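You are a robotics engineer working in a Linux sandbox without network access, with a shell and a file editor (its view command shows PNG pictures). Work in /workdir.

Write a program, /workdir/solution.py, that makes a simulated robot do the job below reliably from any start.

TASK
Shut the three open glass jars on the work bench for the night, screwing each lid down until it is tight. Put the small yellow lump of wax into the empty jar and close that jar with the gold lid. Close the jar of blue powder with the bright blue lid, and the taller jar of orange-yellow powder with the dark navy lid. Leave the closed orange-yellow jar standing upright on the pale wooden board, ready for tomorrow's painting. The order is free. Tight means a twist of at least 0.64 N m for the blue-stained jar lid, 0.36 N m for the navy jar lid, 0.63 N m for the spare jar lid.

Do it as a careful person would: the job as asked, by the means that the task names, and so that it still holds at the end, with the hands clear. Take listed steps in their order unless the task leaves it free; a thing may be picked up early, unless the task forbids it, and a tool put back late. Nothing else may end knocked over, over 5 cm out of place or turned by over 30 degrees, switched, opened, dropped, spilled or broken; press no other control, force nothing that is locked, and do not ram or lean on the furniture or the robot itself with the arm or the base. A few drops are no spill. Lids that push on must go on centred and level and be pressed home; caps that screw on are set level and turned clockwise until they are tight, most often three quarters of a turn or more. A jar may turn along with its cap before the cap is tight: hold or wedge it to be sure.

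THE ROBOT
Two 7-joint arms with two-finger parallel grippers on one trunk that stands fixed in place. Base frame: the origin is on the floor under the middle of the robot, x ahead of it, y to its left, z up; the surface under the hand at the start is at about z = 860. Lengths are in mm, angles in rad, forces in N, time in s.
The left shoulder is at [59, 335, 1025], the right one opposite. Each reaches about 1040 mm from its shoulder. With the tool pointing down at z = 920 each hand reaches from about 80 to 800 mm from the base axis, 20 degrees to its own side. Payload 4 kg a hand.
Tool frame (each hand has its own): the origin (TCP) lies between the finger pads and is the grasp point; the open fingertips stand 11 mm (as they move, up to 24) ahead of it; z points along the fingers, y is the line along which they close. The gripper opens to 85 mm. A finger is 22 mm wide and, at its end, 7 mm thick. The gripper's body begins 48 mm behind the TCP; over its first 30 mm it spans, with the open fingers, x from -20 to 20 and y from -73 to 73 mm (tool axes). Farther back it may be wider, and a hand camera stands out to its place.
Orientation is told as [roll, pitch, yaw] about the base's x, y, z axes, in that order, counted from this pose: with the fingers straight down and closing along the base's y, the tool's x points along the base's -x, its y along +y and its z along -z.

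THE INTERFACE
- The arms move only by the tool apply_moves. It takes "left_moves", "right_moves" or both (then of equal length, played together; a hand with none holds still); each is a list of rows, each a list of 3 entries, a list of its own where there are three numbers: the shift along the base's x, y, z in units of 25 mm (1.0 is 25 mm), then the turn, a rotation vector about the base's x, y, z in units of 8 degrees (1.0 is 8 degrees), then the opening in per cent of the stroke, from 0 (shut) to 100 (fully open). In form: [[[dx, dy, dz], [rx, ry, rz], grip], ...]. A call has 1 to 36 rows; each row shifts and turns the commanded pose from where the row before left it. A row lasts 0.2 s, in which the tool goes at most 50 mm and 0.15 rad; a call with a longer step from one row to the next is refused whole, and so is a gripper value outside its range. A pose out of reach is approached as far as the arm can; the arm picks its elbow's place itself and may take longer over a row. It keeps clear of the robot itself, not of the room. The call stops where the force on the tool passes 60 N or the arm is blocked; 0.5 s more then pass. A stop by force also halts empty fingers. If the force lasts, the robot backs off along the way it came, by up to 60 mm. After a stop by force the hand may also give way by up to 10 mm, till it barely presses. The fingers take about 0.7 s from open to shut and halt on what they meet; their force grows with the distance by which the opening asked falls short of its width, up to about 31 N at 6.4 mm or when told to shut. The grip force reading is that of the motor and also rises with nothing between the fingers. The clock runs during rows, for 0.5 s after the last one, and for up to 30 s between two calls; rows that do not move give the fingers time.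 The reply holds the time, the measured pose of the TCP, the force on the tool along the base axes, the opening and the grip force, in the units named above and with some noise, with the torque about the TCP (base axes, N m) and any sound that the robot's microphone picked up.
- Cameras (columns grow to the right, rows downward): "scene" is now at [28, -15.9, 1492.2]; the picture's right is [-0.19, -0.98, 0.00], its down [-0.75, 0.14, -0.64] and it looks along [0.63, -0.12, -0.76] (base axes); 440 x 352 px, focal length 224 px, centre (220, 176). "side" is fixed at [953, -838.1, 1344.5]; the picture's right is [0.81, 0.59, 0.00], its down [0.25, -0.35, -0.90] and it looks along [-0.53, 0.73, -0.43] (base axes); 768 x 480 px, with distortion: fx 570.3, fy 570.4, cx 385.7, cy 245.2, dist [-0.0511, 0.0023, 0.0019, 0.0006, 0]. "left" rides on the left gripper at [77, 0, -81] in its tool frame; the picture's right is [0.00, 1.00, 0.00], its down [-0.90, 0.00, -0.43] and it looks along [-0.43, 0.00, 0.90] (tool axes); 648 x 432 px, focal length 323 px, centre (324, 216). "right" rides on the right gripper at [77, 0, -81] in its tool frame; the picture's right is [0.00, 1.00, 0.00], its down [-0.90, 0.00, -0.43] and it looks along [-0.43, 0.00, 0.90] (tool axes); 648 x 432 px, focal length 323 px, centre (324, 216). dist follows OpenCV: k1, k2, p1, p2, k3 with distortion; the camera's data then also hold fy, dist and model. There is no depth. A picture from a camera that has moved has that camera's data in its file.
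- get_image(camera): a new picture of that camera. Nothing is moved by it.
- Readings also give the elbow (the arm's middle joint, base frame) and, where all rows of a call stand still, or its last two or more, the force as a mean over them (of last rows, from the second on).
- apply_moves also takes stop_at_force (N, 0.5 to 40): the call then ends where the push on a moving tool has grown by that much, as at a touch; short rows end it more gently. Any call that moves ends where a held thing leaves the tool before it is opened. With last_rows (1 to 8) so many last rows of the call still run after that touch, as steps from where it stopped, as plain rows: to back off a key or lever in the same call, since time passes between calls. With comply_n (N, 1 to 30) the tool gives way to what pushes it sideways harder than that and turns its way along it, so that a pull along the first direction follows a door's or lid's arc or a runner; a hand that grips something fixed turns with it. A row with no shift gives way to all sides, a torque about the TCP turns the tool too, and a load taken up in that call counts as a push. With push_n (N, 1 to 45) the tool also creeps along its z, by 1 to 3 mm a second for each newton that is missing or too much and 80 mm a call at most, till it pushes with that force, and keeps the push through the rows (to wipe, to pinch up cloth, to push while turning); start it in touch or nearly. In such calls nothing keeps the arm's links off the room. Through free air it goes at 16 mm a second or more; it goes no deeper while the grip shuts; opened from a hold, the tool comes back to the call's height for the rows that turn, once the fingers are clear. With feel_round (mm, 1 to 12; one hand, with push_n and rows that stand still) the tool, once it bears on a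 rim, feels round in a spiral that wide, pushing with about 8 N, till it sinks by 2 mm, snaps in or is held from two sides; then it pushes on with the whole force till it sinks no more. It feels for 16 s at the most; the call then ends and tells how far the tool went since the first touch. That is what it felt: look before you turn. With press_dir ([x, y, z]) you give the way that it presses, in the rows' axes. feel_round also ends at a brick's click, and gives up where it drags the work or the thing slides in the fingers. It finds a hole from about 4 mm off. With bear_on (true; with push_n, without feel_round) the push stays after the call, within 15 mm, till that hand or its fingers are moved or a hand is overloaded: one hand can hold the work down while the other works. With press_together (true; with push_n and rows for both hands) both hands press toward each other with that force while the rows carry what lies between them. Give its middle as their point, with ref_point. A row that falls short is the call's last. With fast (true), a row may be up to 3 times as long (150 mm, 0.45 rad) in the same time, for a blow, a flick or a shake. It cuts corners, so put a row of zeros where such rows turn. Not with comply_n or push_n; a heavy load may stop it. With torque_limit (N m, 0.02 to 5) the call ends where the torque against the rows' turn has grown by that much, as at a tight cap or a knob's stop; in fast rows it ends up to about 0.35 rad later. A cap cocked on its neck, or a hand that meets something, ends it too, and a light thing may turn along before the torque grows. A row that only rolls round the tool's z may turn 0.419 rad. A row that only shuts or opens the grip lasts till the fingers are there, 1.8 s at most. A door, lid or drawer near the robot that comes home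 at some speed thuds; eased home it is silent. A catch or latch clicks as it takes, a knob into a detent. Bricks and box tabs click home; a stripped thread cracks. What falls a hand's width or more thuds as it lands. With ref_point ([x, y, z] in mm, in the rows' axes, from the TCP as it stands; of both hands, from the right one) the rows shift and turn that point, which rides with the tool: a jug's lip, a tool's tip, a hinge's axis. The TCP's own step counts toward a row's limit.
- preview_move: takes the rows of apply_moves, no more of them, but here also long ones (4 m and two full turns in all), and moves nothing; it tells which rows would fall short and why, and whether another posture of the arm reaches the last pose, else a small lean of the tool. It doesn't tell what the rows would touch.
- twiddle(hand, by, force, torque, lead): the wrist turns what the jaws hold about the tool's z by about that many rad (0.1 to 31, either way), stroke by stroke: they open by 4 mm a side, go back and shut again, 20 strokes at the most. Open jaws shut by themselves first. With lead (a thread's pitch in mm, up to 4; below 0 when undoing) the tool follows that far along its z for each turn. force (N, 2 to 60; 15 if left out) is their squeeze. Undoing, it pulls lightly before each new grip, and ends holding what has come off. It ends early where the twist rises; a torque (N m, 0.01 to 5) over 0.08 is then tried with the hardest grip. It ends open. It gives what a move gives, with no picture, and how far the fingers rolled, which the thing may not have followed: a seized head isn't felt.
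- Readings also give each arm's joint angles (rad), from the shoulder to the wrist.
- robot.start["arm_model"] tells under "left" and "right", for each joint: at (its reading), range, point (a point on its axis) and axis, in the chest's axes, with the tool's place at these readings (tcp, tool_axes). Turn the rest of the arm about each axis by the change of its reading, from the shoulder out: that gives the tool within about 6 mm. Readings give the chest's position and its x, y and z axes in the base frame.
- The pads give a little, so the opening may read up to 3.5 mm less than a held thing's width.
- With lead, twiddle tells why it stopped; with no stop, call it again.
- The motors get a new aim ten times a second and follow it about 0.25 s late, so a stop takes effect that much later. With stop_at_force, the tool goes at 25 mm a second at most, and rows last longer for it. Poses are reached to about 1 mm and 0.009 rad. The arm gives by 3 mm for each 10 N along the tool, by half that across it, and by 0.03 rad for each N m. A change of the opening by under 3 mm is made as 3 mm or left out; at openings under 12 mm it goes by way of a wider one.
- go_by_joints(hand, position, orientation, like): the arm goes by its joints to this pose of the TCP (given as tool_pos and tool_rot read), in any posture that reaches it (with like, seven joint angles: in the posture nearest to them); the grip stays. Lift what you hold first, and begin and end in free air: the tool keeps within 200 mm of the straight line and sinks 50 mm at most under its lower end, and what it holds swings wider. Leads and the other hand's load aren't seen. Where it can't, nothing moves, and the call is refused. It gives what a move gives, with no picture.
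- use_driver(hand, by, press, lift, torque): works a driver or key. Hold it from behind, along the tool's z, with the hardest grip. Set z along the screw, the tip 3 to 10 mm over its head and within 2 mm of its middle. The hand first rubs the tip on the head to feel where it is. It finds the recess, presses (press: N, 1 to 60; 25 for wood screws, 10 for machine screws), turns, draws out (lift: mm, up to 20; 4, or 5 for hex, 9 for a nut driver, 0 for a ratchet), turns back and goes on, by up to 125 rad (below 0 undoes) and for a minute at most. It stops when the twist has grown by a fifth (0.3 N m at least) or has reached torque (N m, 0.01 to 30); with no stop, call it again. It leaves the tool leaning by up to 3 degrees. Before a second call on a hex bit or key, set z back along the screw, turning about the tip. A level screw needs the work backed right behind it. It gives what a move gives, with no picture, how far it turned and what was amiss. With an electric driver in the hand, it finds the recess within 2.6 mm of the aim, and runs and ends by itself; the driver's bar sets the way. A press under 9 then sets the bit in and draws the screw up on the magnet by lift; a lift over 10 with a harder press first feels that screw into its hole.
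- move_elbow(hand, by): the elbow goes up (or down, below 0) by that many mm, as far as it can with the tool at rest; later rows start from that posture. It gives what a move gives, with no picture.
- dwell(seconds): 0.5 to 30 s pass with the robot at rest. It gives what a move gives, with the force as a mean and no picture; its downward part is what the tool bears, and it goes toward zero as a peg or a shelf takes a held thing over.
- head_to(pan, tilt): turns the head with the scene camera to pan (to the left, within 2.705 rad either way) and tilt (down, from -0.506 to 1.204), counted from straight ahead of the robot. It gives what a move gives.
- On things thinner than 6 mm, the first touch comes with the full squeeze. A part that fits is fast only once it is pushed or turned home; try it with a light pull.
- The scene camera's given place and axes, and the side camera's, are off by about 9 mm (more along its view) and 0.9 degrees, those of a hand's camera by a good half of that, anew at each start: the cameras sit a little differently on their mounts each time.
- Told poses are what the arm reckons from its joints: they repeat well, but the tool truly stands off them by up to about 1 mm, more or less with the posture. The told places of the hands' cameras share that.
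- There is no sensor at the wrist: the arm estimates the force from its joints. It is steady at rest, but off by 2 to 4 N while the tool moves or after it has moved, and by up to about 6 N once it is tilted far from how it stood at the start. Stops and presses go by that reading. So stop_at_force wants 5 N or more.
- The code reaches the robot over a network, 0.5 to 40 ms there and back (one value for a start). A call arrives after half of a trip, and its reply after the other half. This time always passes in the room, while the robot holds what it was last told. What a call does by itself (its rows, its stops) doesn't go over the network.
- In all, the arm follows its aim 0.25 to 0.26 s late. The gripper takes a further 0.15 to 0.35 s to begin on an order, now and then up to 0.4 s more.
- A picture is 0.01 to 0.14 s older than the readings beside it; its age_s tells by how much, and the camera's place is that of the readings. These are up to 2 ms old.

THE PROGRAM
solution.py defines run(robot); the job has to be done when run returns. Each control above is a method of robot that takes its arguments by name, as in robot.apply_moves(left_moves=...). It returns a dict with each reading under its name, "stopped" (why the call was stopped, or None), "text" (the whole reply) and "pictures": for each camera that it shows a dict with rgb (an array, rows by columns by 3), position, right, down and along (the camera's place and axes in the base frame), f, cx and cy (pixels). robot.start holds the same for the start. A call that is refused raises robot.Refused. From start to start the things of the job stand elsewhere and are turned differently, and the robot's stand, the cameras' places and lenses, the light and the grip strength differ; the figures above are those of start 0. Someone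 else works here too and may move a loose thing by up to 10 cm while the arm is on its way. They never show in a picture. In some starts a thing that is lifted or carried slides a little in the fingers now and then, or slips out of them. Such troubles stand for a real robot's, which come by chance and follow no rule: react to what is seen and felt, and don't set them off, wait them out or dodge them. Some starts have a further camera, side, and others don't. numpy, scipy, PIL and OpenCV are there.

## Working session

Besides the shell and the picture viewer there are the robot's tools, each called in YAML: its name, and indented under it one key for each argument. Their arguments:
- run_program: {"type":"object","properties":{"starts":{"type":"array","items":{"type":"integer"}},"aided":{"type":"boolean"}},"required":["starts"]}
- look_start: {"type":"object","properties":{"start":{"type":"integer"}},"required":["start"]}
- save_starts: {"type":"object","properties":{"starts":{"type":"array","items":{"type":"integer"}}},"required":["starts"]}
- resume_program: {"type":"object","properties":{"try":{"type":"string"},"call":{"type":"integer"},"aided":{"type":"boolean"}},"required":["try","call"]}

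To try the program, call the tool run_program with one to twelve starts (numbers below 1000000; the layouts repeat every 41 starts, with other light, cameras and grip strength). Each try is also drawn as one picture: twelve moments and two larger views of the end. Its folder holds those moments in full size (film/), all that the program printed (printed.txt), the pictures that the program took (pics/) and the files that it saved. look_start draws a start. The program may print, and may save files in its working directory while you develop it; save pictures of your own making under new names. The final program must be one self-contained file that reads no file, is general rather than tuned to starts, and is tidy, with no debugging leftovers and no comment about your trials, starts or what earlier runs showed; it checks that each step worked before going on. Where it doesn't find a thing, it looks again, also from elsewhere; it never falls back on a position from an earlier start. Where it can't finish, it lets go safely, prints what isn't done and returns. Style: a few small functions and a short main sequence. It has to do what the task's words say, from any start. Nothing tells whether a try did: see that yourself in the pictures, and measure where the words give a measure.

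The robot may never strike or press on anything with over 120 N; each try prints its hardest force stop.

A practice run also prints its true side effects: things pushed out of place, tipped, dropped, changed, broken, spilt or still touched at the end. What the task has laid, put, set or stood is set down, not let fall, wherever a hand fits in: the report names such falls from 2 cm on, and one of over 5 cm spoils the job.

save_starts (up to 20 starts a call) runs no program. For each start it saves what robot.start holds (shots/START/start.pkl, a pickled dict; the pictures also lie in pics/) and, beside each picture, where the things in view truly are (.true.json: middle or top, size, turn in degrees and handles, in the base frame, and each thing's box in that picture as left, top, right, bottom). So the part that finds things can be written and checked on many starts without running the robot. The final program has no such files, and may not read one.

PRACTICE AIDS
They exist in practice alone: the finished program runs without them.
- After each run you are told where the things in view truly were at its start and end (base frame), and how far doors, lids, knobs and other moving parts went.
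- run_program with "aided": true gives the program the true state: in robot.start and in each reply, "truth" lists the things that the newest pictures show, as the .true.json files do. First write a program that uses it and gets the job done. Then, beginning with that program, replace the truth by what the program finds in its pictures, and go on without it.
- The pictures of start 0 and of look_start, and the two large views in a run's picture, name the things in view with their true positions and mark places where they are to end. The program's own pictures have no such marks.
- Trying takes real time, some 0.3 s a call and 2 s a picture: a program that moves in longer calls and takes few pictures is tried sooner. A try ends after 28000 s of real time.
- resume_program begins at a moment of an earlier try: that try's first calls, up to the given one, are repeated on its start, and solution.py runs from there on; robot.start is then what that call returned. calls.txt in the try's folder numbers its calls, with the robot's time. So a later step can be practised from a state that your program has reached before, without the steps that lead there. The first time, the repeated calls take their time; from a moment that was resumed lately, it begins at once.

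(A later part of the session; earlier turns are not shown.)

View /workdir/v/a.png

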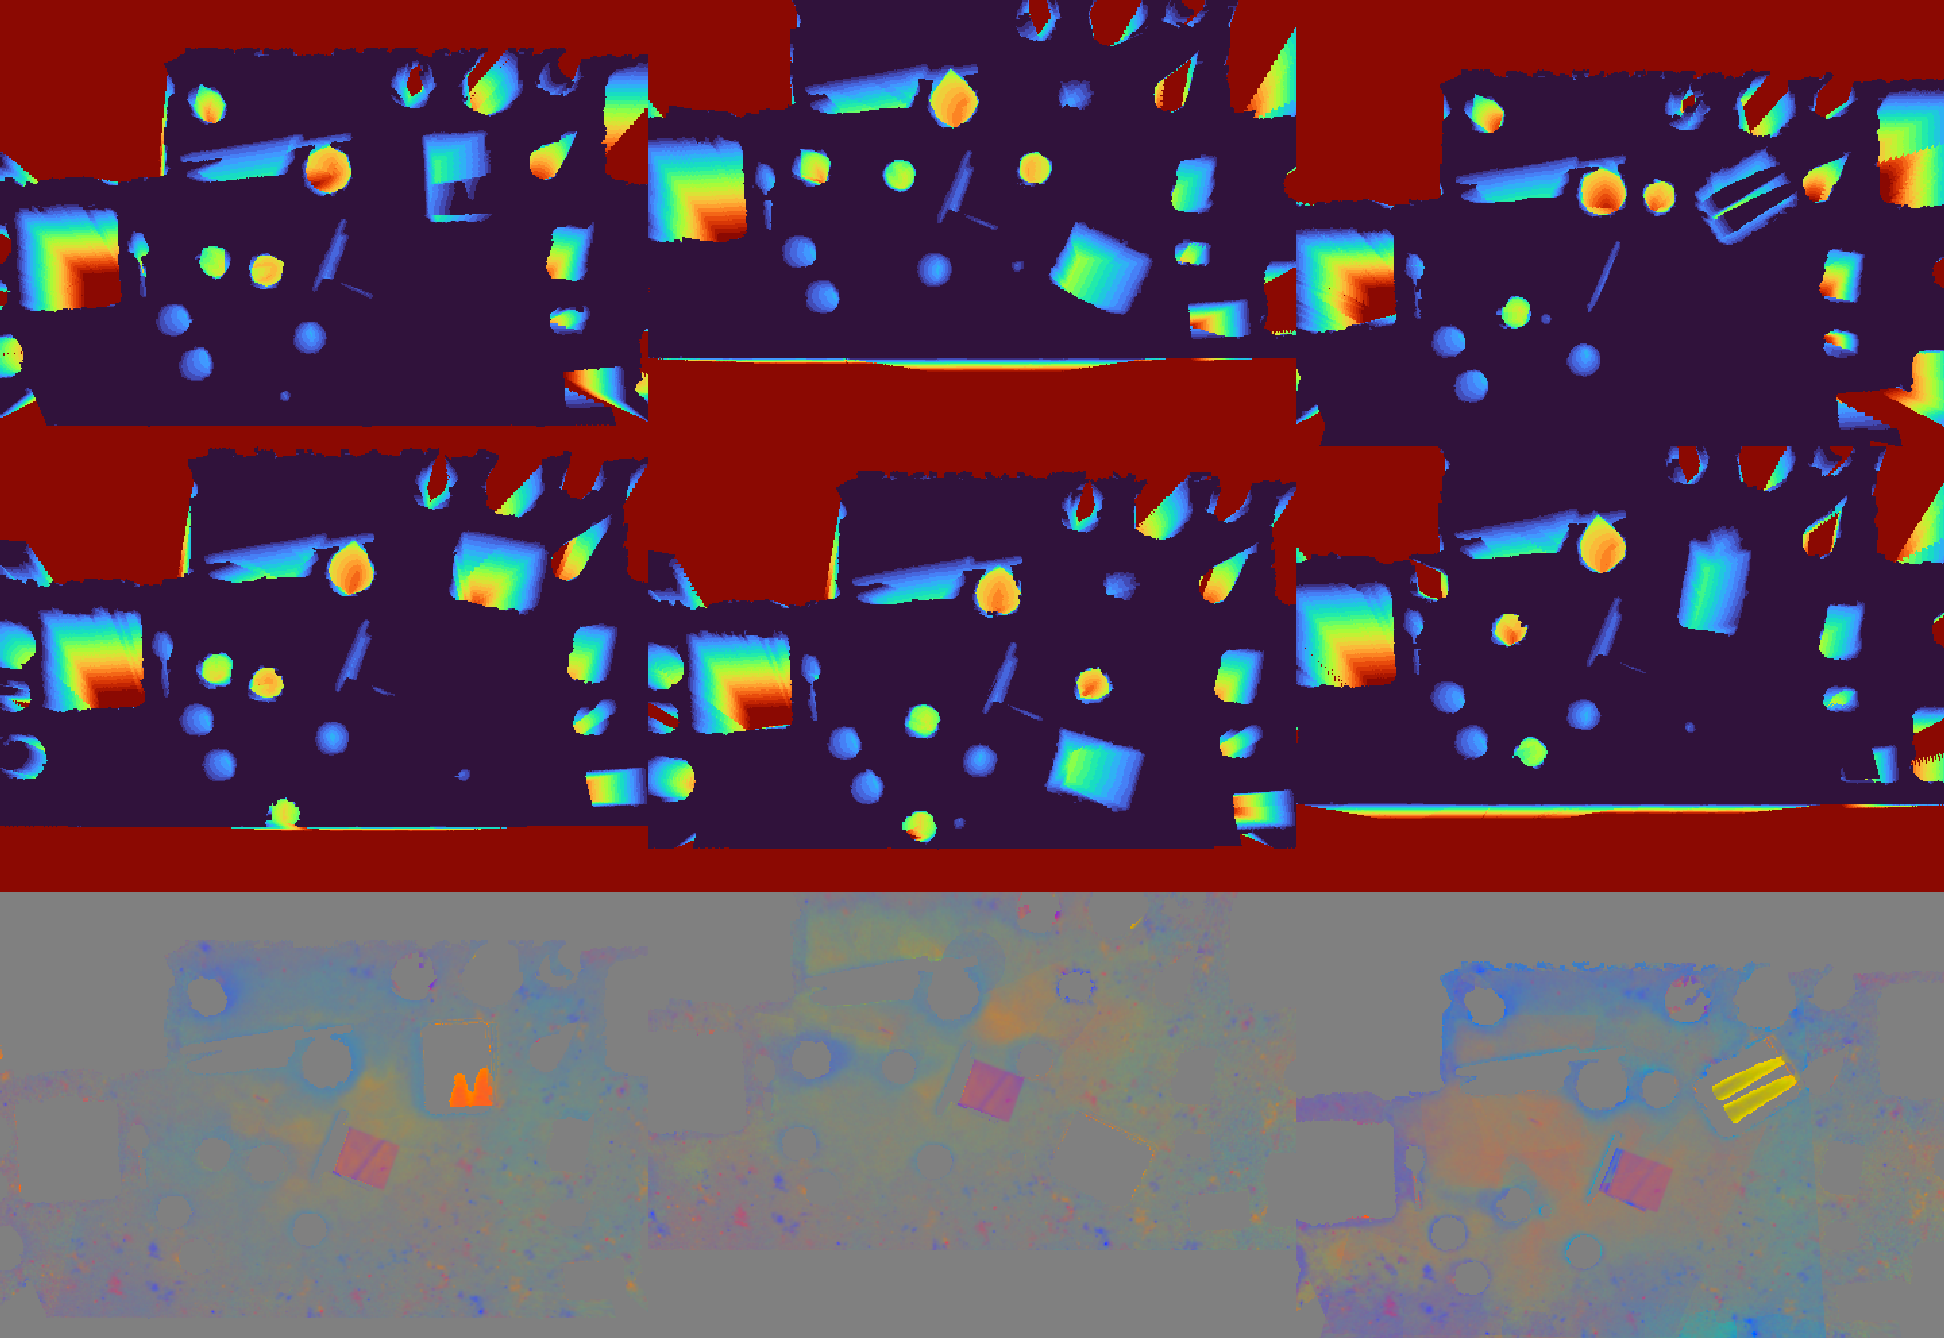

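View /workdir/v/b.png

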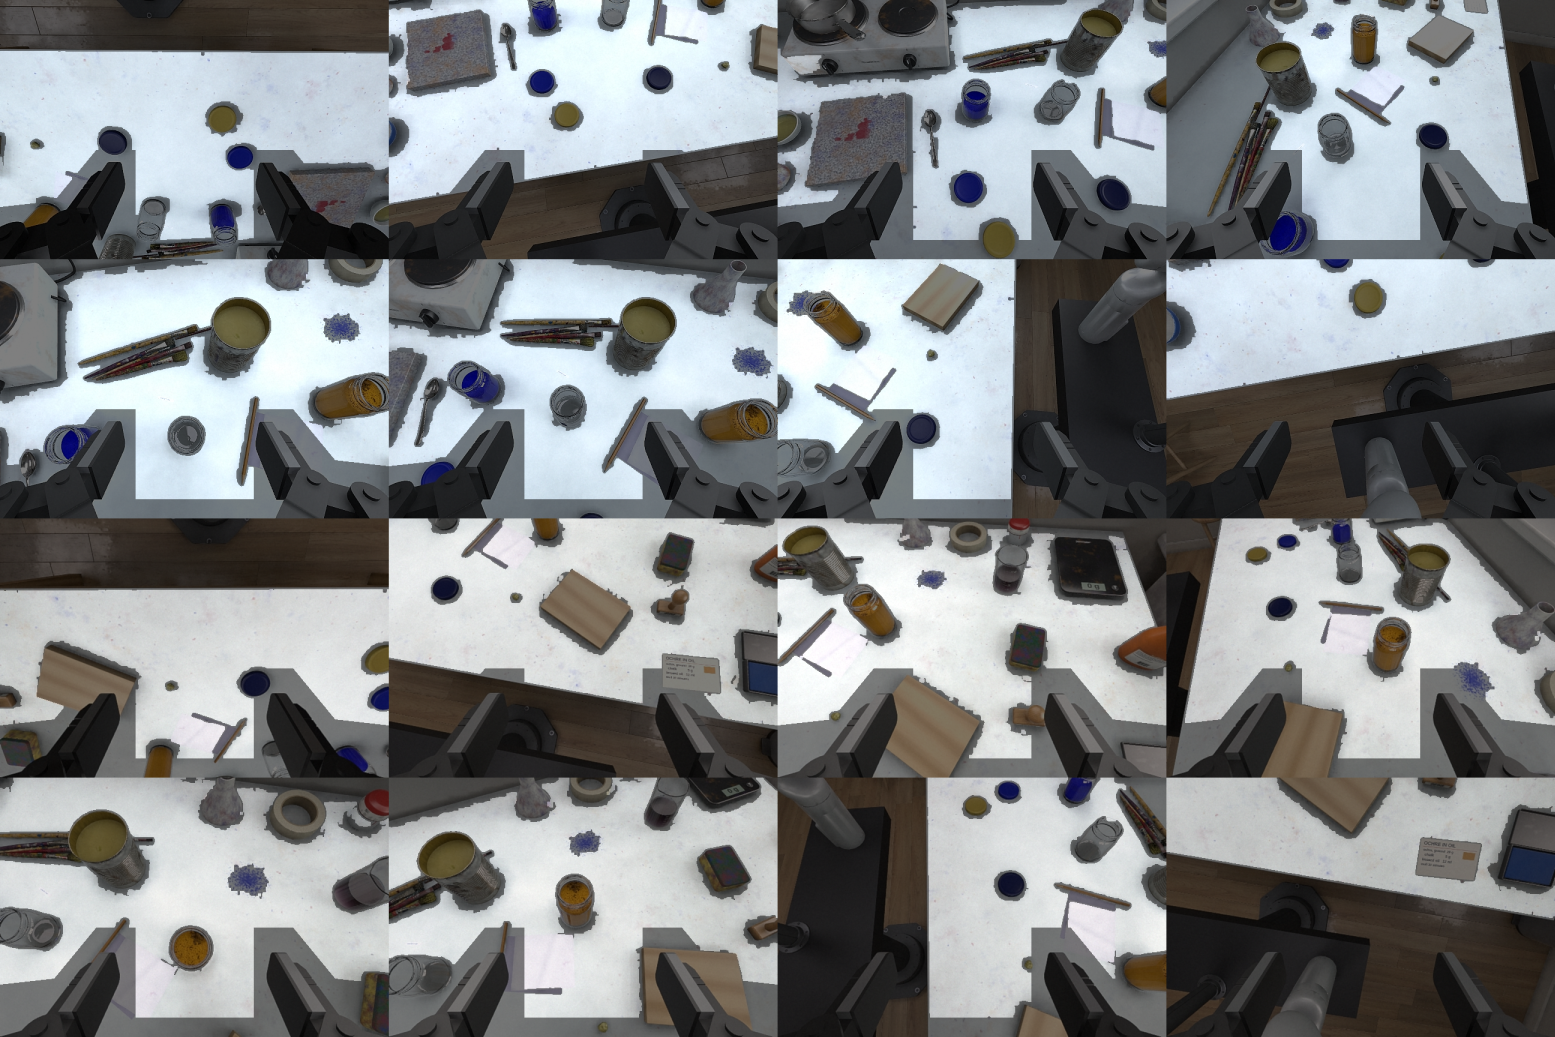

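```bash
cd /workdir; ls; cat base.py
```

```text
base.py
cal.py
dev.py
e1.py
e2.py
e3.py
e4.py
e5.py
g.py
hull.py
mont.py
pics
runs
shots
solution.py
start0
tab.py
v
import numpy as np, cv2, os, pickle
from scipy.spatial.transform import Rotation as Rot
DOWN = np.diag([-1.0, 1.0, -1.0])
def axes(rpy): return Rot.from_euler('xyz', rpy).as_matrix() @ DOWN
def rpy(R): return Rot.from_matrix(R @ DOWN.T).as_euler('xyz')
def frame(head, tilt, spin=0.0):
    return Rot.from_euler('ZYZ', [head, -tilt, spin]).as_matrix() @ DOWN
class Bot:
    def __init__(s, robot):
        s.r = robot; s.last = robot.start; s.grip = {'left': 100, 'right': 100}; s.n = 0
    def call(s, name, **k):
        out = getattr(s.r, name)(**k)
        if 'left_tool_pos' in out: s.last = out
        return out
    def pose(s, h): return np.array(s.last[h + '_tool_pos']), axes(s.last[h + '_tool_rot'])
    def rows(s, h, p, R, step=30, turn=0.12):
        p0, R0 = s.pose(h)
        d = np.asarray(p, float) - p0; w = Rot.from_matrix(R @ R0.T).as_rotvec()
        n = int(max(1, np.ceil(np.linalg.norm(d) / step), np.ceil(np.linalg.norm(w) / turn)))
        return [[list(d / n / 25), list(np.degrees(w) / n / 8), s.grip[h]]] * n
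    def move(s, h, p, R=None, step=30, turn=0.12, **k):
        if R is None: R = s.pose(h)[1]
        rows = s.rows(h, p, R, step, turn)
        for i in range(0, len(rows), 36):
            o = s.call('apply_moves', **{h + '_moves': rows[i:i + 36]}, **k)
            if o['stopped']: print('STOP', o['stopped']); break
        return o
    def jaws(s, h, g):
        s.grip[h] = g
        return s.call('apply_moves', **{h + '_moves': [[[0, 0, 0], [0, 0, 0], g]] * 2})
    def pic(s, c):
        o = s.call('get_image', camera=c)
        return o['pictures'][c]
    def show(s, h, tag=''):
        l = s.last
        print(tag, 't', l['time'], h, l[h + '_tool_pos'], l[h + '_tool_rot'], 'F', l[h + '_wrist_force'], 'T', l[h + '_torque'], 'gap', l[h + '_finger_gap'], l[h + '_grip_force'], 'q', l[h + '_joint angles'], 'stop', l['stopped'])
    def goto(s, h, p, R):
        q = Arm(s.r.start, h, s.last).solve(np.asarray(p, float), R)
        print('ik', None if q is None else q.round(2))
        return s.call('go_by_joints', hand=h, position=[float(v) for v in p], orientation=[float(v) for v in rpy(R)], like=[float(v) for v in q])
    def true(s, name):
        for t in s.last.get('truth', []):
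            if t['name'] == name: return t
def turn(axis, a):
    x, y, z = axis
    K = np.array([[0, -z, y], [z, 0, -x], [-y, x, 0]])
    return np.eye(3) + np.sin(a) * K + (1 - np.cos(a)) * K @ K
MODEL = {'left': {'at': [-0.09512, 0.06004, -0.35186, 1.41616, 0.02374, 1.66888, 2.88555], 'range': [[-3.05433, 3.05433], [-2.19911, 2.19911], [-3.05433, 3.05433], [0.03491, 2.53073], [-3.05433, 3.05433], [-2.04204, 2.04204], [-3.05433, 3.05433]], 'point': [[60.0, 330.0, -128.4], [59.5, 335.4, 0.0], [71.5, 342.9, 210.0], [82.4, 337.9, 420.1], [281.6, 279.6, 440.7], [383.6, 253.0, 451.1], [383.7, 253.3, 283.6]], 'axis': [[0.0, 0.0, -1.0], [-0.095, 0.9955, 0.0], [0.0598, 0.0057, 0.9982], [0.2532, 0.9672, -0.0207], [0.9632, -0.2501, 0.098], [0.251, 0.968, 0.003], [0.0008, 0.0028, -1.0]], 'slides': [False, False, False, False, False, False, False], 'tcp': [383.8, 253.7, 141.6], 'tool_axes': [[-1.0, -0.0022, -0.0008], [-0.0022, 1.0, 0.0028], [0.0008, 0.0028, -1.0]]}, 'right': {'at': [0.61017, 0.20403, -0.08604, 1.18264, 0.01937, 1.75406, 2.4487], 'range': [[-3.05433, 3.05433], [-2.19911, 2.19911], [-3.05433, 3.05433], [0.03491, 2.53073], [-3.05433, 3.05433], [-2.04204, 2.04204], [-3.05433, 3.05433]], 'point': [[60.0, -330.0, -128.4], [63.1, -334.4, 0.0], [101.7, -315.2, 206.0], [132.5, -285.9, 412.1], [286.3, -150.4, 450.5], [366.4, -83.9, 470.0], [366.7, -83.8, 302.5]], 'axis': [[0.0, 0.0, 1.0], [-0.573, 0.8196, 0.0], [-0.1661, -0.1161, -0.9793], [-0.6399, 0.7683, 0.0174], [-0.7574, -0.6266, -0.1837], [-0.6372, 0.7707, -0.0016], [-0.0021, 0.0004, 1.0]], 'slides': [False, False, False, False, False, False, False], 'tcp': [367.0, -83.8, 160.5], 'tool_axes': [[-1.0, 0.0021, -0.0021], [0.0021, 1.0, -0.0004], [0.0021, -0.0004, -1.0]]}}
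class Arm:
    def __init__(s, start, h, last=None):
        m = (start.get('arm_model') or MODEL)[h]
        o = np.array(start['chest position']); s.at = np.array(m['at'])
        s.lo, s.hi = np.array(m['range']).T
        s.pt = np.array(m['point']) + o; s.ax = np.array(m['axis']); s.ax /= np.linalg.norm(s.ax, axis=1)[:, None]
        s.tcp = np.array(m['tcp']) + o; s.R = np.array(m['tool_axes']).T
    def fk(s, q):
        R, t, P, A = np.eye(3), np.zeros(3), [], []
        for c, a, d in zip(s.pt, s.ax, q - s.at):
            P.append(R @ c + t); A.append(R @ a)
            R = R @ turn(a, d); t = P[-1] - R @ c
        return R @ s.tcp + t, R @ s.R, np.array(P), np.array(A)
    def solve(s, p, R):
        w = p - 310 * R[:, 2] - s.pt[1]
        best = None
        for q7 in (0, -2, 2):
            q = np.array([np.arctan2(w[1], w[0]) * s.ax[0, 2], 0.5, 0, 1.5, 0, 1.0, q7])
            for _ in range(80):
                t, Q, P, A = s.fk(q)
                e = np.r_[(p - t) / 300, Rot.from_matrix(R @ Q.T).as_rotvec()]
                J = np.vstack([np.cross(A, t - P).T / 300, A.T])
                J = np.vstack([J, [0, 0, .05, 0, 0, 0, 0]]); ee = np.r_[e, -.05 * q[2]]
                d = np.linalg.solve(J.T @ J + 1e-3 * np.eye(7), J.T @ ee)
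                q = np.clip(q + d * min(1, .4 / max(abs(d).max(), 1e-9)), s.lo + .05, s.hi - .05)
                if abs(d).max() < 1e-3: break
            if np.linalg.norm(e) < 0.005 and (best is None or abs(q[4]) + abs(q[6]) < abs(best[4]) + abs(best[6])): best = q
        return best
def top(az): return frame(az + np.pi, 0)
def side(head, tilt): return frame(head, tilt, np.pi)
```

```bash
cd /workdir; cat dev.py; cat cal.py; cat hull.py; cat mont.py; cat tab.py
```

```text
import json,glob,cv2,numpy as np,pickle,re
from mont import mont
def load(f):
    p=json.load(open(f[:-4]+'.json')); p={k:(np.array(v) if isinstance(v,list) else v) for k,v in p.items()}
    p['rgb']=cv2.imread(f)[...,::-1].copy(); p['name']=f; return p
def pics(run,cam): return [load(f) for f in sorted(glob.glob(f'{run}/pics/*_{cam}.png'))]
def truth(s):
    T={}
    for f in glob.glob(f'shots/{s%41}/pics/*.true.json'):
        for t in json.load(open(f))['things']: T[t['name']]=t
    return T
from dev import *
from scipy.optimize import least_squares
from scipy.spatial.transform import Rotation as Rot
import time,itertools
BENCH=860.
class View:
    def __init__(s,p,m=np.zeros(6)):
        s.rgb=p['rgb']; s.K=np.array([[p['f'],0,p['cx']-.5],[0,p['f'],p['cy']-.5],[0,0,1]])
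        R=np.array([p['right'],p['down'],p['along']]).T
        s.c=p['position']+R@m[:3]; s.R=R@Rot.from_rotvec(m[3:]).as_matrix()
    def project(s,X):
        u=(X-s.c)@s.R@s.K.T; return u[...,:2]/u[...,2:]
    def rays(s,u):
        d=np.c_[u,np.ones(len(u))]@np.linalg.inv(s.K).T@s.R.T; return d/np.linalg.norm(d,axis=1)[:,None]
    def on(s,u,z):
        d=s.rays(u); return s.c+d*((z-s.c[2])/d[:,2])[:,None]
    def H(s,o,cell,z):
        return s.K@s.R.T@np.array([[cell,0,o[0]-s.c[0]],[0,cell,o[1]-s.c[1]],[0,0,z-s.c[2]]])
    def flat(s,img,o,cell,shape,z,border=0):
        return cv2.warpPerspective(img,s.H(o,cell,z),shape,flags=cv2.INTER_LINEAR|cv2.WARP_INVERSE_MAP,borderValue=border)
def hand_mask():
    m=np.ones((432,648),np.uint8)
    cv2.fillPoly(m,[np.array([[0,345],[90,335],[160,250],[225,250],[225,400],[423,400],[423,250],[488,250],[558,335],[648,345],[648,432],[0,432]])],0)
    return m
def norm(rgb):
    im=cv2.GaussianBlur(rgb.astype('f4'),(0,0),.8); px=im[::4,::4].reshape(-1,3)
    lo=px.min(1); px=px[lo>.75*np.percentile(lo,90)]
    return im/np.median(px,0).astype('f4')
def bench(rgb):
    n=cv2.medianBlur(norm(rgb),5)
    m=(n.min(2)>.65)&(np.ptp(n,axis=2)<.13)
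    return m.astype('u1')
def calibrate(P,verbose=False):
    o,cell,shape=(150,-750),1.25,(760,1160)
    V=[View(p) for p in P]; F=[]
    for v in V:
        g=cv2.cvtColor(v.rgb,cv2.COLOR_RGB2GRAY).astype('f4')
        g=np.log(g+20); g=cv2.GaussianBlur(g,(0,0),.8)-cv2.GaussianBlur(g,(0,0),4)
        ok=cv2.erode(v.flat(hand_mask()&bench(v.rgb),o,cell,shape,BENCH),np.ones((25,25)))
        F.append((v.flat(g,o,cell,shape,BENCH),ok))
    M=[];w,r=14,22
    for i,j in itertools.combinations(range(len(V)),2):
        ok=cv2.erode(F[i][1]&F[j][1],np.ones((9,9))); b=w+r+1; ok[:b]=ok[-b:]=0; ok[:,:b]=ok[:,-b:]=0
        pts=cv2.goodFeaturesToTrack(np.tanh(F[i][0]*20),150,.01,14,mask=ok,blockSize=7)
        if pts is None: continue
        A,B=[],[]
        for x,y in pts[:,0].astype(int):
            s=cv2.matchTemplate(F[j][0][y-w-r:y+w+r+1,x-w-r:x+w+r+1],F[i][0][y-w:y+w+1,x-w:x+w+1],cv2.TM_CCOEFF_NORMED)
            _,m,_,(a,c)=cv2.minMaxLoc(s)
            if m<.6 or not(0<a<2*r and 0<c<2*r): continue
            sub=lambda t:(t[0]-t[2])/(2*(t[0]-2*t[1]+t[2]))
            A.append((x,y)); B.append((x+a-r+sub(s[c,a-1:a+2]),y+c-r+sub(s[c-1:c+2,a])))
        if len(A)>=3:
            px=lambda v,G:v.project(np.c_[np.array(G)*cell+o,np.full(len(G),BENCH)])
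            M.append((i,j,px(V[i],A),px(V[j],B)))
    def res(x):
        V=[View(p,x[:6]*[1,1,1,.002,.002,.002]) for p in P]
        return np.concatenate([(V[i].on(a,BENCH+x[6])-V[j].on(b,BENCH+x[6]))[:,:2].ravel() for i,j,a,b in M]+[x[:6]/20,x[6:]*ZW])
    x=np.zeros(7)
    for sc in (4,1.5,.6): x=least_squares(res,x,loss='cauchy',f_scale=sc).x
    e=res(x)
    if verbose: print([len(m[2]) for m in M],len(e)//2,'inl',np.mean(abs(e)<1).round(2),'med',np.median(abs(e)).round(2),x.round(1))
    return x[:6]*[1,1,1,.002,.002,.002]
ZW=.05
if __name__=='__main__':
  for s in (4,5,7,21):
    T=truth(s)
    for h in ('left','right'):
        P=pics(f'runs/008_start{s}',h); t=time.time(); m=calibrate(P,True)
        E=[]
        for p in P:
            v=View(p,m)
            for n in ('spare jar lid','blue-stained jar lid','navy jar lid'):
                c=np.array(T[n]['centre']); u=v.project(c)
                if not(40<u[0]<608 and 40<u[1]<240): continue
                im=v.flat(p['rgb'],c[:2]-50,.5,(200,200),865).astype('f4'); 
                d=np.linalg.norm(im-im[90:110,90:110].mean((0,1)),axis=2); mk=(im.min(2)<.6*np.median(im.min(2)[:10])).astype('u1')
                _,l,st,ce=cv2.connectedComponentsWithStats(mk); E.append(ce[l[100,100]]*.5-50)
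        print('   ',round(time.time()-t,1),np.round(E,1).tolist())
from cal import *
import sys
def bench2(rgb):
    n=norm(rgb); l=np.log(n.mean(2)+.02)
    g=cv2.GaussianBlur(l,(0,0),1.0)
    gm=np.hypot(cv2.Sobel(g,-1,1,0),cv2.Sobel(g,-1,0,1))/8
    m=((n.min(2)>.45)&(np.ptp(n,axis=2)<.16)&(gm<.02)).astype('u1')&hand_mask()
    m=cv2.morphologyEx(m,cv2.MORPH_OPEN,np.ones((5,5)))
    k,l,st,_=cv2.connectedComponentsWithStats(m,connectivity=4)
    a=st[:,4].copy(); a[0]=0
    m=(l==a.argmax()).astype('u1')
    k,l,st,_=cv2.connectedComponentsWithStats(1-m)
    return (m|(st[:,4]<60)[l]).astype('u1')
out=[];ms=[];cs=[]
for s in (1,2,6,13,16,27):
    V=[]
    for h in ('left','right'):
        P=pics(f'runs/013_start{s}',h); m=calibrate(P,True); V+=[View(p,m) for p in P]
    B=[bench2(v.rgb) for v in V]
    if s==2: ms=[(v.rgb[...,::-1]*(.5+.5*b[...,None])).astype('u1') for v,b in zip(V,B)]
    o,cell,shape=(150,-750),3,(330,480)
    occ=np.ones(shape[::-1],bool); Ht=np.zeros(shape[::-1])
    for z in range(0,200,8):
        free=sum(v.flat(b,o,cell,shape,BENCH+z).astype(int) for v,b in zip(V,B))
        occ&=free<1; Ht[occ]=z+8
    im=cv2.applyColorMap((Ht*1.25).astype('u1'),cv2.COLORMAP_TURBO)
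    out.append(cv2.resize(im.transpose(1,0,2)[::-1,::-1],None,fx=1.35,fy=1.35,interpolation=0))
    W=np.array([v.flat(b,o,cell,shape,BENCH) for v,b in zip(V,B)])[...,None]
    C=np.array([v.flat(norm(v.rgb),o,cell,shape,BENCH) for v in V]); C=(C*W).sum(0)/np.maximum(W.sum(0),1)
    C=C-C.mean(2,keepdims=True)
    cs.append(cv2.resize(np.clip(128+C[...,::-1]*2000,0,255).astype('u1').transpose(1,0,2)[::-1,::-1],None,fx=1.35,fy=1.35,interpolation=0))
mont(out+cs[:3],3,'v/a.png'); mont(ms,4,'v/b.png',.6)
import sys,cv2,numpy as np
def mont(files,cols,out,scale=1.0,labels=None):
    ims=[cv2.imread(f) if isinstance(f,str) else f for f in files]
    h=max(i.shape[0] for i in ims); w=max(i.shape[1] for i in ims)
    rows=(len(ims)+cols-1)//cols
    M=np.zeros((rows*h,cols*w,3),np.uint8)
    for k,i in enumerate(ims):
        i=i.copy()
        if labels: cv2.putText(i,str(labels[k]),(4,18),0,0.6,(0,0,255),2)
        M[k//cols*h:k//cols*h+i.shape[0],k%cols*w:k%cols*w+i.shape[1]]=i
    if scale!=1: M=cv2.resize(M,None,fx=scale,fy=scale,interpolation=cv2.INTER_AREA if scale<1 else cv2.INTER_CUBIC)
    cv2.imwrite(out,M)
if __name__=='__main__':
    mont(sys.argv[4:],int(sys.argv[2]),sys.argv[1],float(sys.argv[3]),[f.split('/')[-1][:-4] if len(set(x.split('/')[-1] for x in sys.argv[4:]))>1 else f.split('/')[-3] for f in sys.argv[4:]])
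import json,glob,pickle,sys,os
for s in range(30):
    T={}
    for f in glob.glob(f'shots/{s}/pics/*.true.json'):
        for t in json.load(open(f))['things']: T[t['name']]=t
    st=pickle.load(open(f'shots/{s}/start.pkl','rb'))
    o=f"{s:2d} "
    for n,a in [('wax lump','wax'),('spare jar','Js'),('blue pigment jar','Jb'),('ochre pigment jar','Jo'),('spare jar lid','Ls'),('blue-stained jar lid','Lb'),('navy jar lid','Ln'),('birch painting panel','P')]:
        t=T.get(n)
        o+= f"{a}({t['centre'][0]:.0f},{t['centre'][1]:.0f}) " if t else f"{a}(?) "
    print(o)
    print('    ',[(T[n]['size'],T[n]['foot_top_z'][0]) for n in ['wax lump','spare jar','blue pigment jar','ochre pigment jar','spare jar lid','blue-stained jar lid','navy jar lid','birch painting panel'] if n in T].__repr__().replace('.0','').replace(' ',''), st['left_tool_pos'],st['right_tool_pos'],st['chest position'],len(st['pictures']), len(T))
```

```bash
cd /workdir; for f in e1.py e2.py e3.py e4.py e5.py; do echo "## $f"; cat $f; done; ls runs
```

```text
## e1.py
def run(robot):
    print(os.getcwd(), os.listdir('.'), [a for a in dir(robot) if not a.startswith('_')])
    b = Bot(robot)
    o = b.move('left', [400, 300, 1200], DOWN); print(o['text']); print(o.keys(), o['pictures'].keys())
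    o = b.call('get_image', camera='left'); print(o['text']); print(o.keys())
    # right hand side on, left hand looks at it
    o = b.call('go_by_joints', hand='left', position=[400, 200, 1130], orientation=list(rpy(frame(-np.pi/2, 1.15)))); print(o['text'])
    b.move('right', [400, -60, 1100], frame(0, 0)); b.show('right')
    b.pic('left')
    b.jaws('right', 20); b.pic('left')
    b.move('right', [400, -60, 1100], frame(np.pi/2, 0)); b.show('right')
    b.pic('left'); b.pic('right')
    b.jaws('right', 72); b.pic('left'); b.pic('right')
    b.jaws('right', 100); b.pic('left'); b.pic('right')
    b.pic('side'); b.pic('scene')
    print(b.call('preview_move', right_moves=[[[30, 0, 0], [0, 0, 0], 100]]))
## e2.py
def run(robot):
    b = Bot(robot); rad = np.radians
    J = np.array([407, 74, 860.]); L = np.array([430, 250, 860.]); Z = np.array([0, 0, 1.])
    H = rad(75)
    R = side(H, rad(77)); d = np.array([np.cos(H), np.sin(H), 0])
    b.goto('right', J - 90 * d + 200 * Z, R); b.show('right')
    b.move('right', J - 70 * d + 62 * Z, R); b.show('right'); b.pic('right')
    b.move('right', J - 4 * d + 47 * Z, R, step=10, stop_at_force=10); b.show('right'); b.pic('right')
    b.jaws('right', 0); b.show('right'); b.pic('right')
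    b.goto('left', L + 200 * Z, top(H)); b.show('left'); b.pic('left')
    b.move('left', L + 50 * Z, top(H)); b.pic('left')
    b.move('left', L + 19.5 * Z, top(H), step=8); b.show('left'); b.pic('left')
    b.jaws('left', 0); b.show('left'); b.pic('left')
    b.move('left', L + 160 * Z, top(H)); b.show('left'); b.pic('left')
    b.move('left', J + 160 * Z, top(H)); b.show('left'); b.pic('left'); b.pic('right')
    b.move('left', J + 112 * Z, top(H), step=10); b.show('left'); b.pic('left'); b.pic('right')
    for a in (-.5, -.8, -1.1, -1.5, .5, .8):
        print(a, b.call('preview_move', left_moves=b.rows('left', J + 96 * Z, top(H + a)))['text'])
    o = b.move('left', J + 90 * Z, top(H), step=2, stop_at_force=8); print(o['text']); b.pic('left'); b.pic('right'); b.pic('side')
## e3.py
def run(robot):
    b = Bot(robot); rad = np.radians
    b.call('dwell', seconds=0.5)
    b.grip = {'left': 0, 'right': 0}
    J = np.array([407, 74, 860.]); Z = np.array([0, 0, 1.]); H = rad(75)
    def st(tag):
        l = b.last; t = b.true('spare jar lid'); j = b.true('spare jar')
        print(tag, l['left_tool_pos'][2], l['left_tool_rot'][2], 'Fz', l['left_wrist_force'][2], 'T', l['left_torque'][2], l['right_torque'][2], l['left_finger_gap'], l['left_grip_force'], t and j and (t['centre'][2], (j['yaw'] - t['yaw'] - 183) % 360, j['yaw']), (l['stopped'] or '')[:60], [x[:150] for x in l['text'].split('\n') if not x.startswith(('left', 'right', 'chest', 'head', 'time', 'stopped'))])
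    def regrip(z, a):
        b.jaws('left', 85); b.call('dwell', seconds=1); st('open')
        b.move('left', [407, 74, z], top(H + a), turn=.14); b.move('left', [407, 74, z], top(H + a))
        b.jaws('left', 0); b.call('dwell', seconds=1); st('shut')
    regrip(961, .85)
    b.call('apply_moves', left_moves=[[[0,0,0],[0,0,-np.degrees(.1)/8],0]]*17, push_n=6, torque_limit=.35); st('run')
    for lim in (.6, .8, 1.0, 1.3):
        regrip(952, .5)
        b.call('apply_moves', left_moves=[[[0,0,0],[0,0,-np.degrees(.03)/8],0]]*30, torque_limit=lim); st(f' lim{lim}')
        b.call('dwell', seconds=1); st(' dwell')
    regrip(952, .3)
    b.call('twiddle', hand='left', by=.5, force=60, torque=2); st('twiddle')
    b.call('dwell', seconds=1); st(' dwell')
## e4.py
def run(robot):
    b = Bot(robot); rad = np.radians
    S = [((320, 320, 1200), -10, 40), ((540, 380, 1170), -5, 50), ((660, 300, 1150), -75, 55), ((740, 150, 1140), -10, 40), ((560, 60, 1160), 45, 50), ((430, 120, 1170), -85, 45), ((320, 380, 1200), -10, 15)]
    def st(h, k):
        (x, y, z), hd, t = S[k]; s = 1 if h == 'left' else -1
        return (x, s * y - 30, z), side(rad(s * hd), rad(t))
    b.call('apply_moves', left_moves=[[[0,0,0],[0,0,23/8],100]]*7, right_moves=[[[0,0,0],[0,0,-23/8],100]]*7)
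    b.move('right', *st('right', 0), step=45, turn=.14)
    for h in ('left', 'right'):
        for k in range(len(S)):
            b.move(h, *st(h, k), step=45, turn=.14)
            e = np.linalg.norm(b.pose(h)[0] - st(h, k)[0])
            if e > 5: print(h, k, e, b.last[h + '_joint angles'])
            b.pic(h)
    b.call('apply_moves', left_moves=[[[0,0,0],[0,0,0],0]]*3, right_moves=[[[0,0,0],[0,0,0],0]]*3)
    print('grip', b.last['left_grip_force'], b.last['right_grip_force'])
## e5.py
def run(robot):
    b = Bot(robot); rad = np.radians
    b.call('dwell', seconds=.5)
    b.grip['right'] = 45
    J = np.array([407, 74, 860.]); W = np.array([580, -327, 860.]); Z = np.array([0, 0, 1.])
    def st(tag, h='right'):
        l = b.last; t = b.true('wax lump'); j = b.true('spare jar')
        print(tag, l[h + '_tool_pos'], l[h + '_wrist_force'], l[h + '_finger_gap'], l[h + '_grip_force'], t and (t['centre'], t['tilt'], t['yaw']), j and (j['centre'], j['tilt']), (l['stopped'] or '')[:30], [x[:100] for x in l['text'].split('\n') if not x.startswith(('left', 'right', 'chest', 'head', 'time', 'stopped'))])
    R = top(rad(-76))
    b.jaws('right', 32)
    b.move('right', W + 32 * Z, R, step=10); st('down')
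    b.move('right', W + 18 * Z, R, step=1.5, stop_at_force=5); b.pic('right'); st('touch')
    b.move('right', b.pose('right')[0] + .8 * Z, R); st('lift')
    b.jaws('right', 22); st('22')
    b.jaws('right', 16); st('16'); b.pic('right')
    b.jaws('right', 0); st('shut')
    b.move('right', W + 170 * Z, R); b.pic('right'); st('up')
    R = top(rad(10))
    b.move('right', J + 170 * Z, R); b.pic('right'); st('over')
    b.move('right', J + 120 * Z, R); st('over')
    b.move('right', J + 50 * Z, R, step=3, stop_at_force=6); b.pic('right'); b.pic('left'); st('in')
    b.move('right', b.pose('right')[0] + 2 * Z, R); st('in')
    b.jaws('right', (b.last['right_finger_gap'] + 4) / .85); b.pic('left'); st('open')
    b.move('right', J + 170 * Z, R, step=10); b.pic('right'); b.pic('left'); st('out')
003_start0
004_start0
005_start0
006_start0
007_start0
008_start21
008_start4
008_start5
008_start7
009_start0
010_start0
011_start0
012_start0
013_start1
013_start13
013_start16
013_start2
013_start27
013_start3
013_start6
013_start8
```

View /workdir/start0/pics/000_side.png

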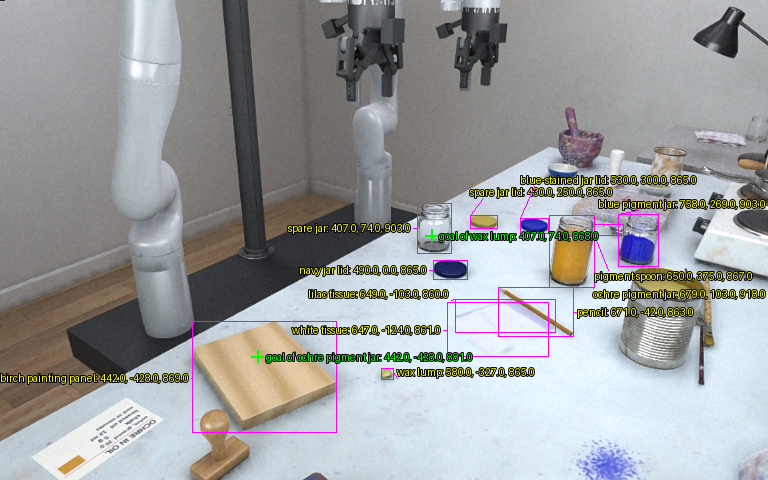

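```bash
cd /workdir; python tab.py | grep -v '^  ' ; python mont.py v/a.png 4 0.62 runs/013_start13/pics/*_left.png runs/013_start13/pics/*_right.png runs/013_start13/pics/000_scene.png; ls runs/013_start13/pics
```

```text
 0 wax(580,-327) Js(407,74) Jb(758,269) Jo(679,103) Ls(430,250) Lb(530,300) Ln(490,0) P(442,-428) 
 1 wax(260,54) Js(558,211) Jb(905,222) Jo(539,94) Ls(330,250) Lb(430,300) Ln(390,0) P(749,-323) 
 2 wax(548,-134) Js(749,127) Jb(766,317) Jo(764,-170) Ls(480,300) Lb(580,350) Ln(540,50) P(545,-315) 
 3 wax(570,108) Js(390,285) Jb(719,137) Jo(685,246) Ls(480,300) Lb(580,350) Ln(540,50) P(811,-297) 
 4 wax(310,-133) Js(634,169) Jb(793,387) Jo(870,-138) Ls(430,300) Lb(530,350) Ln(490,50) P(737,-256) 
 5 wax(375,-183) Js(559,110) Jb(862,281) Jo(698,-94) Ls(280,300) Lb(380,350) Ln(340,50) P(518,-388) 
 6 wax(430,133) Js(445,201) Jb(882,265) Jo(703,-118) Ls(280,300) Lb(380,350) Ln(340,50) P(703,-308) 
 7 wax(612,-225) Js(424,344) Jb(993,243) Jo(724,74) Ls(430,250) Lb(530,300) Ln(490,0) P(755,-299) 
 8 wax(465,83) Js(394,39) Jb(687,247) Jo(690,143) Ls(480,300) Lb(580,350) Ln(540,50) P(588,-253) 
 9 wax(458,-200) Js(336,206) Jb(682,241) Jo(892,-190) Ls(430,250) Lb(530,300) Ln(490,0) P(484,-400) 
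10 wax(511,-174) Js(771,64) Jb(775,231) Jo(894,-158) Ls(480,250) Lb(580,300) Ln(540,0) P(611,-333) 
11 wax(434,-105) Js(504,137) Jb(751,324) Jo(612,206) Ls(430,300) Lb(530,350) Ln(490,50) P(522,-366) 
12 wax(499,-67) Js(374,329) Jb(702,256) Jo(709,110) Ls(480,300) Lb(580,350) Ln(540,50) P(749,-304) 
13 wax(408,-344) Js(324,57) Jb(644,208) Jo(614,95) Ls(430,200) Lb(530,250) Ln(490,-50) P(862,-416) 
14 wax(463,-342) Js(613,32) Jb(606,240) Jo(543,-242) Ls(380,200) Lb(480,250) Ln(440,-50) P(513,-490) 
15 wax(595,89) Js(462,97) Jb(659,288) Jo(784,-172) Ls(430,250) Lb(530,300) Ln(490,0) P(608,-281) 
16 wax(301,-3) Js(295,83) Jb(530,75) Jo(611,-300) Ls(380,200) Lb(480,250) Ln(440,-50) P(421,-303) 
17 wax(275,-236) Js(339,54) Jb(645,282) Jo(659,90) Ls(380,250) Lb(480,300) Ln(440,0) P(588,-383) 
18 wax(539,-364) Js(407,101) Jb(721,135) Jo(804,-168) Ls(480,250) Lb(?) Ln(540,0) P(701,-351) 
19 wax(323,-188) Js(351,1) Jb(691,268) Jo(630,172) Ls(430,250) Lb(530,300) Ln(490,0) P(617,-306) 
20 wax(434,-294) Js(675,77) Jb(774,162) Jo(703,-259) Ls(430,200) Lb(530,250) Ln(490,-50) P(527,-472) 
21 wax(386,-265) Js(690,2) Jb(752,194) Jo(632,-295) Ls(430,200) Lb(530,250) Ln(490,-50) P(866,-343) 
22 wax(553,57) Js(315,252) Jb(668,189) Jo(740,-160) Ls(430,250) Lb(530,300) Ln(490,0) P(524,-365) 
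23 wax(377,-194) Js(464,144) Jb(664,101) Jo(744,-28) Ls(430,250) Lb(530,300) Ln(490,0) P(658,-329) 
24 wax(333,-241) Js(592,118) Jb(686,225) Jo(760,-215) Ls(430,250) Lb(530,300) Ln(490,0) P(586,-390) 
25 wax(517,-72) Js(710,146) Jb(575,237) Jo(599,-147) Ls(430,300) Lb(530,350) Ln(490,50) P(436,-371) 
26 wax(323,-2) Js(428,133) Jb(635,259) Jo(867,-144) Ls(430,250) Lb(530,300) Ln(490,0) P(721,-384) 
27 wax(513,-185) Js(457,167) Jb(831,386) Jo(731,211) Ls(480,300) Lb(580,350) Ln(540,50) P(825,-236) 
28 wax(492,-55) Js(727,255) Jb(767,134) Jo(801,-254) Ls(480,250) Lb(580,300) Ln(540,0) P(550,-337) 
29 wax(257,-266) Js(482,128) Jb(626,244) Jo(627,29) Ls(380,200) Lb(480,250) Ln(440,-50) P(402,-395) 
000_left.json
000_left.png
000_right.json
000_right.png
000_scene.json
000_scene.png
000_side.json
000_side.png
005_left.json
005_left.png
007_left.json
007_left.png
010_left.json
010_left.png
012_left.json
012_left.png
014_left.json
014_left.png
017_left.json
017_left.png
019_left.json
019_left.png
021_right.json
021_right.png
024_right.json
024_right.png
026_right.json
026_right.png
028_right.json
028_right.png
031_right.json
031_right.png
034_right.json
034_right.png
036_right.json
036_right.png
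```

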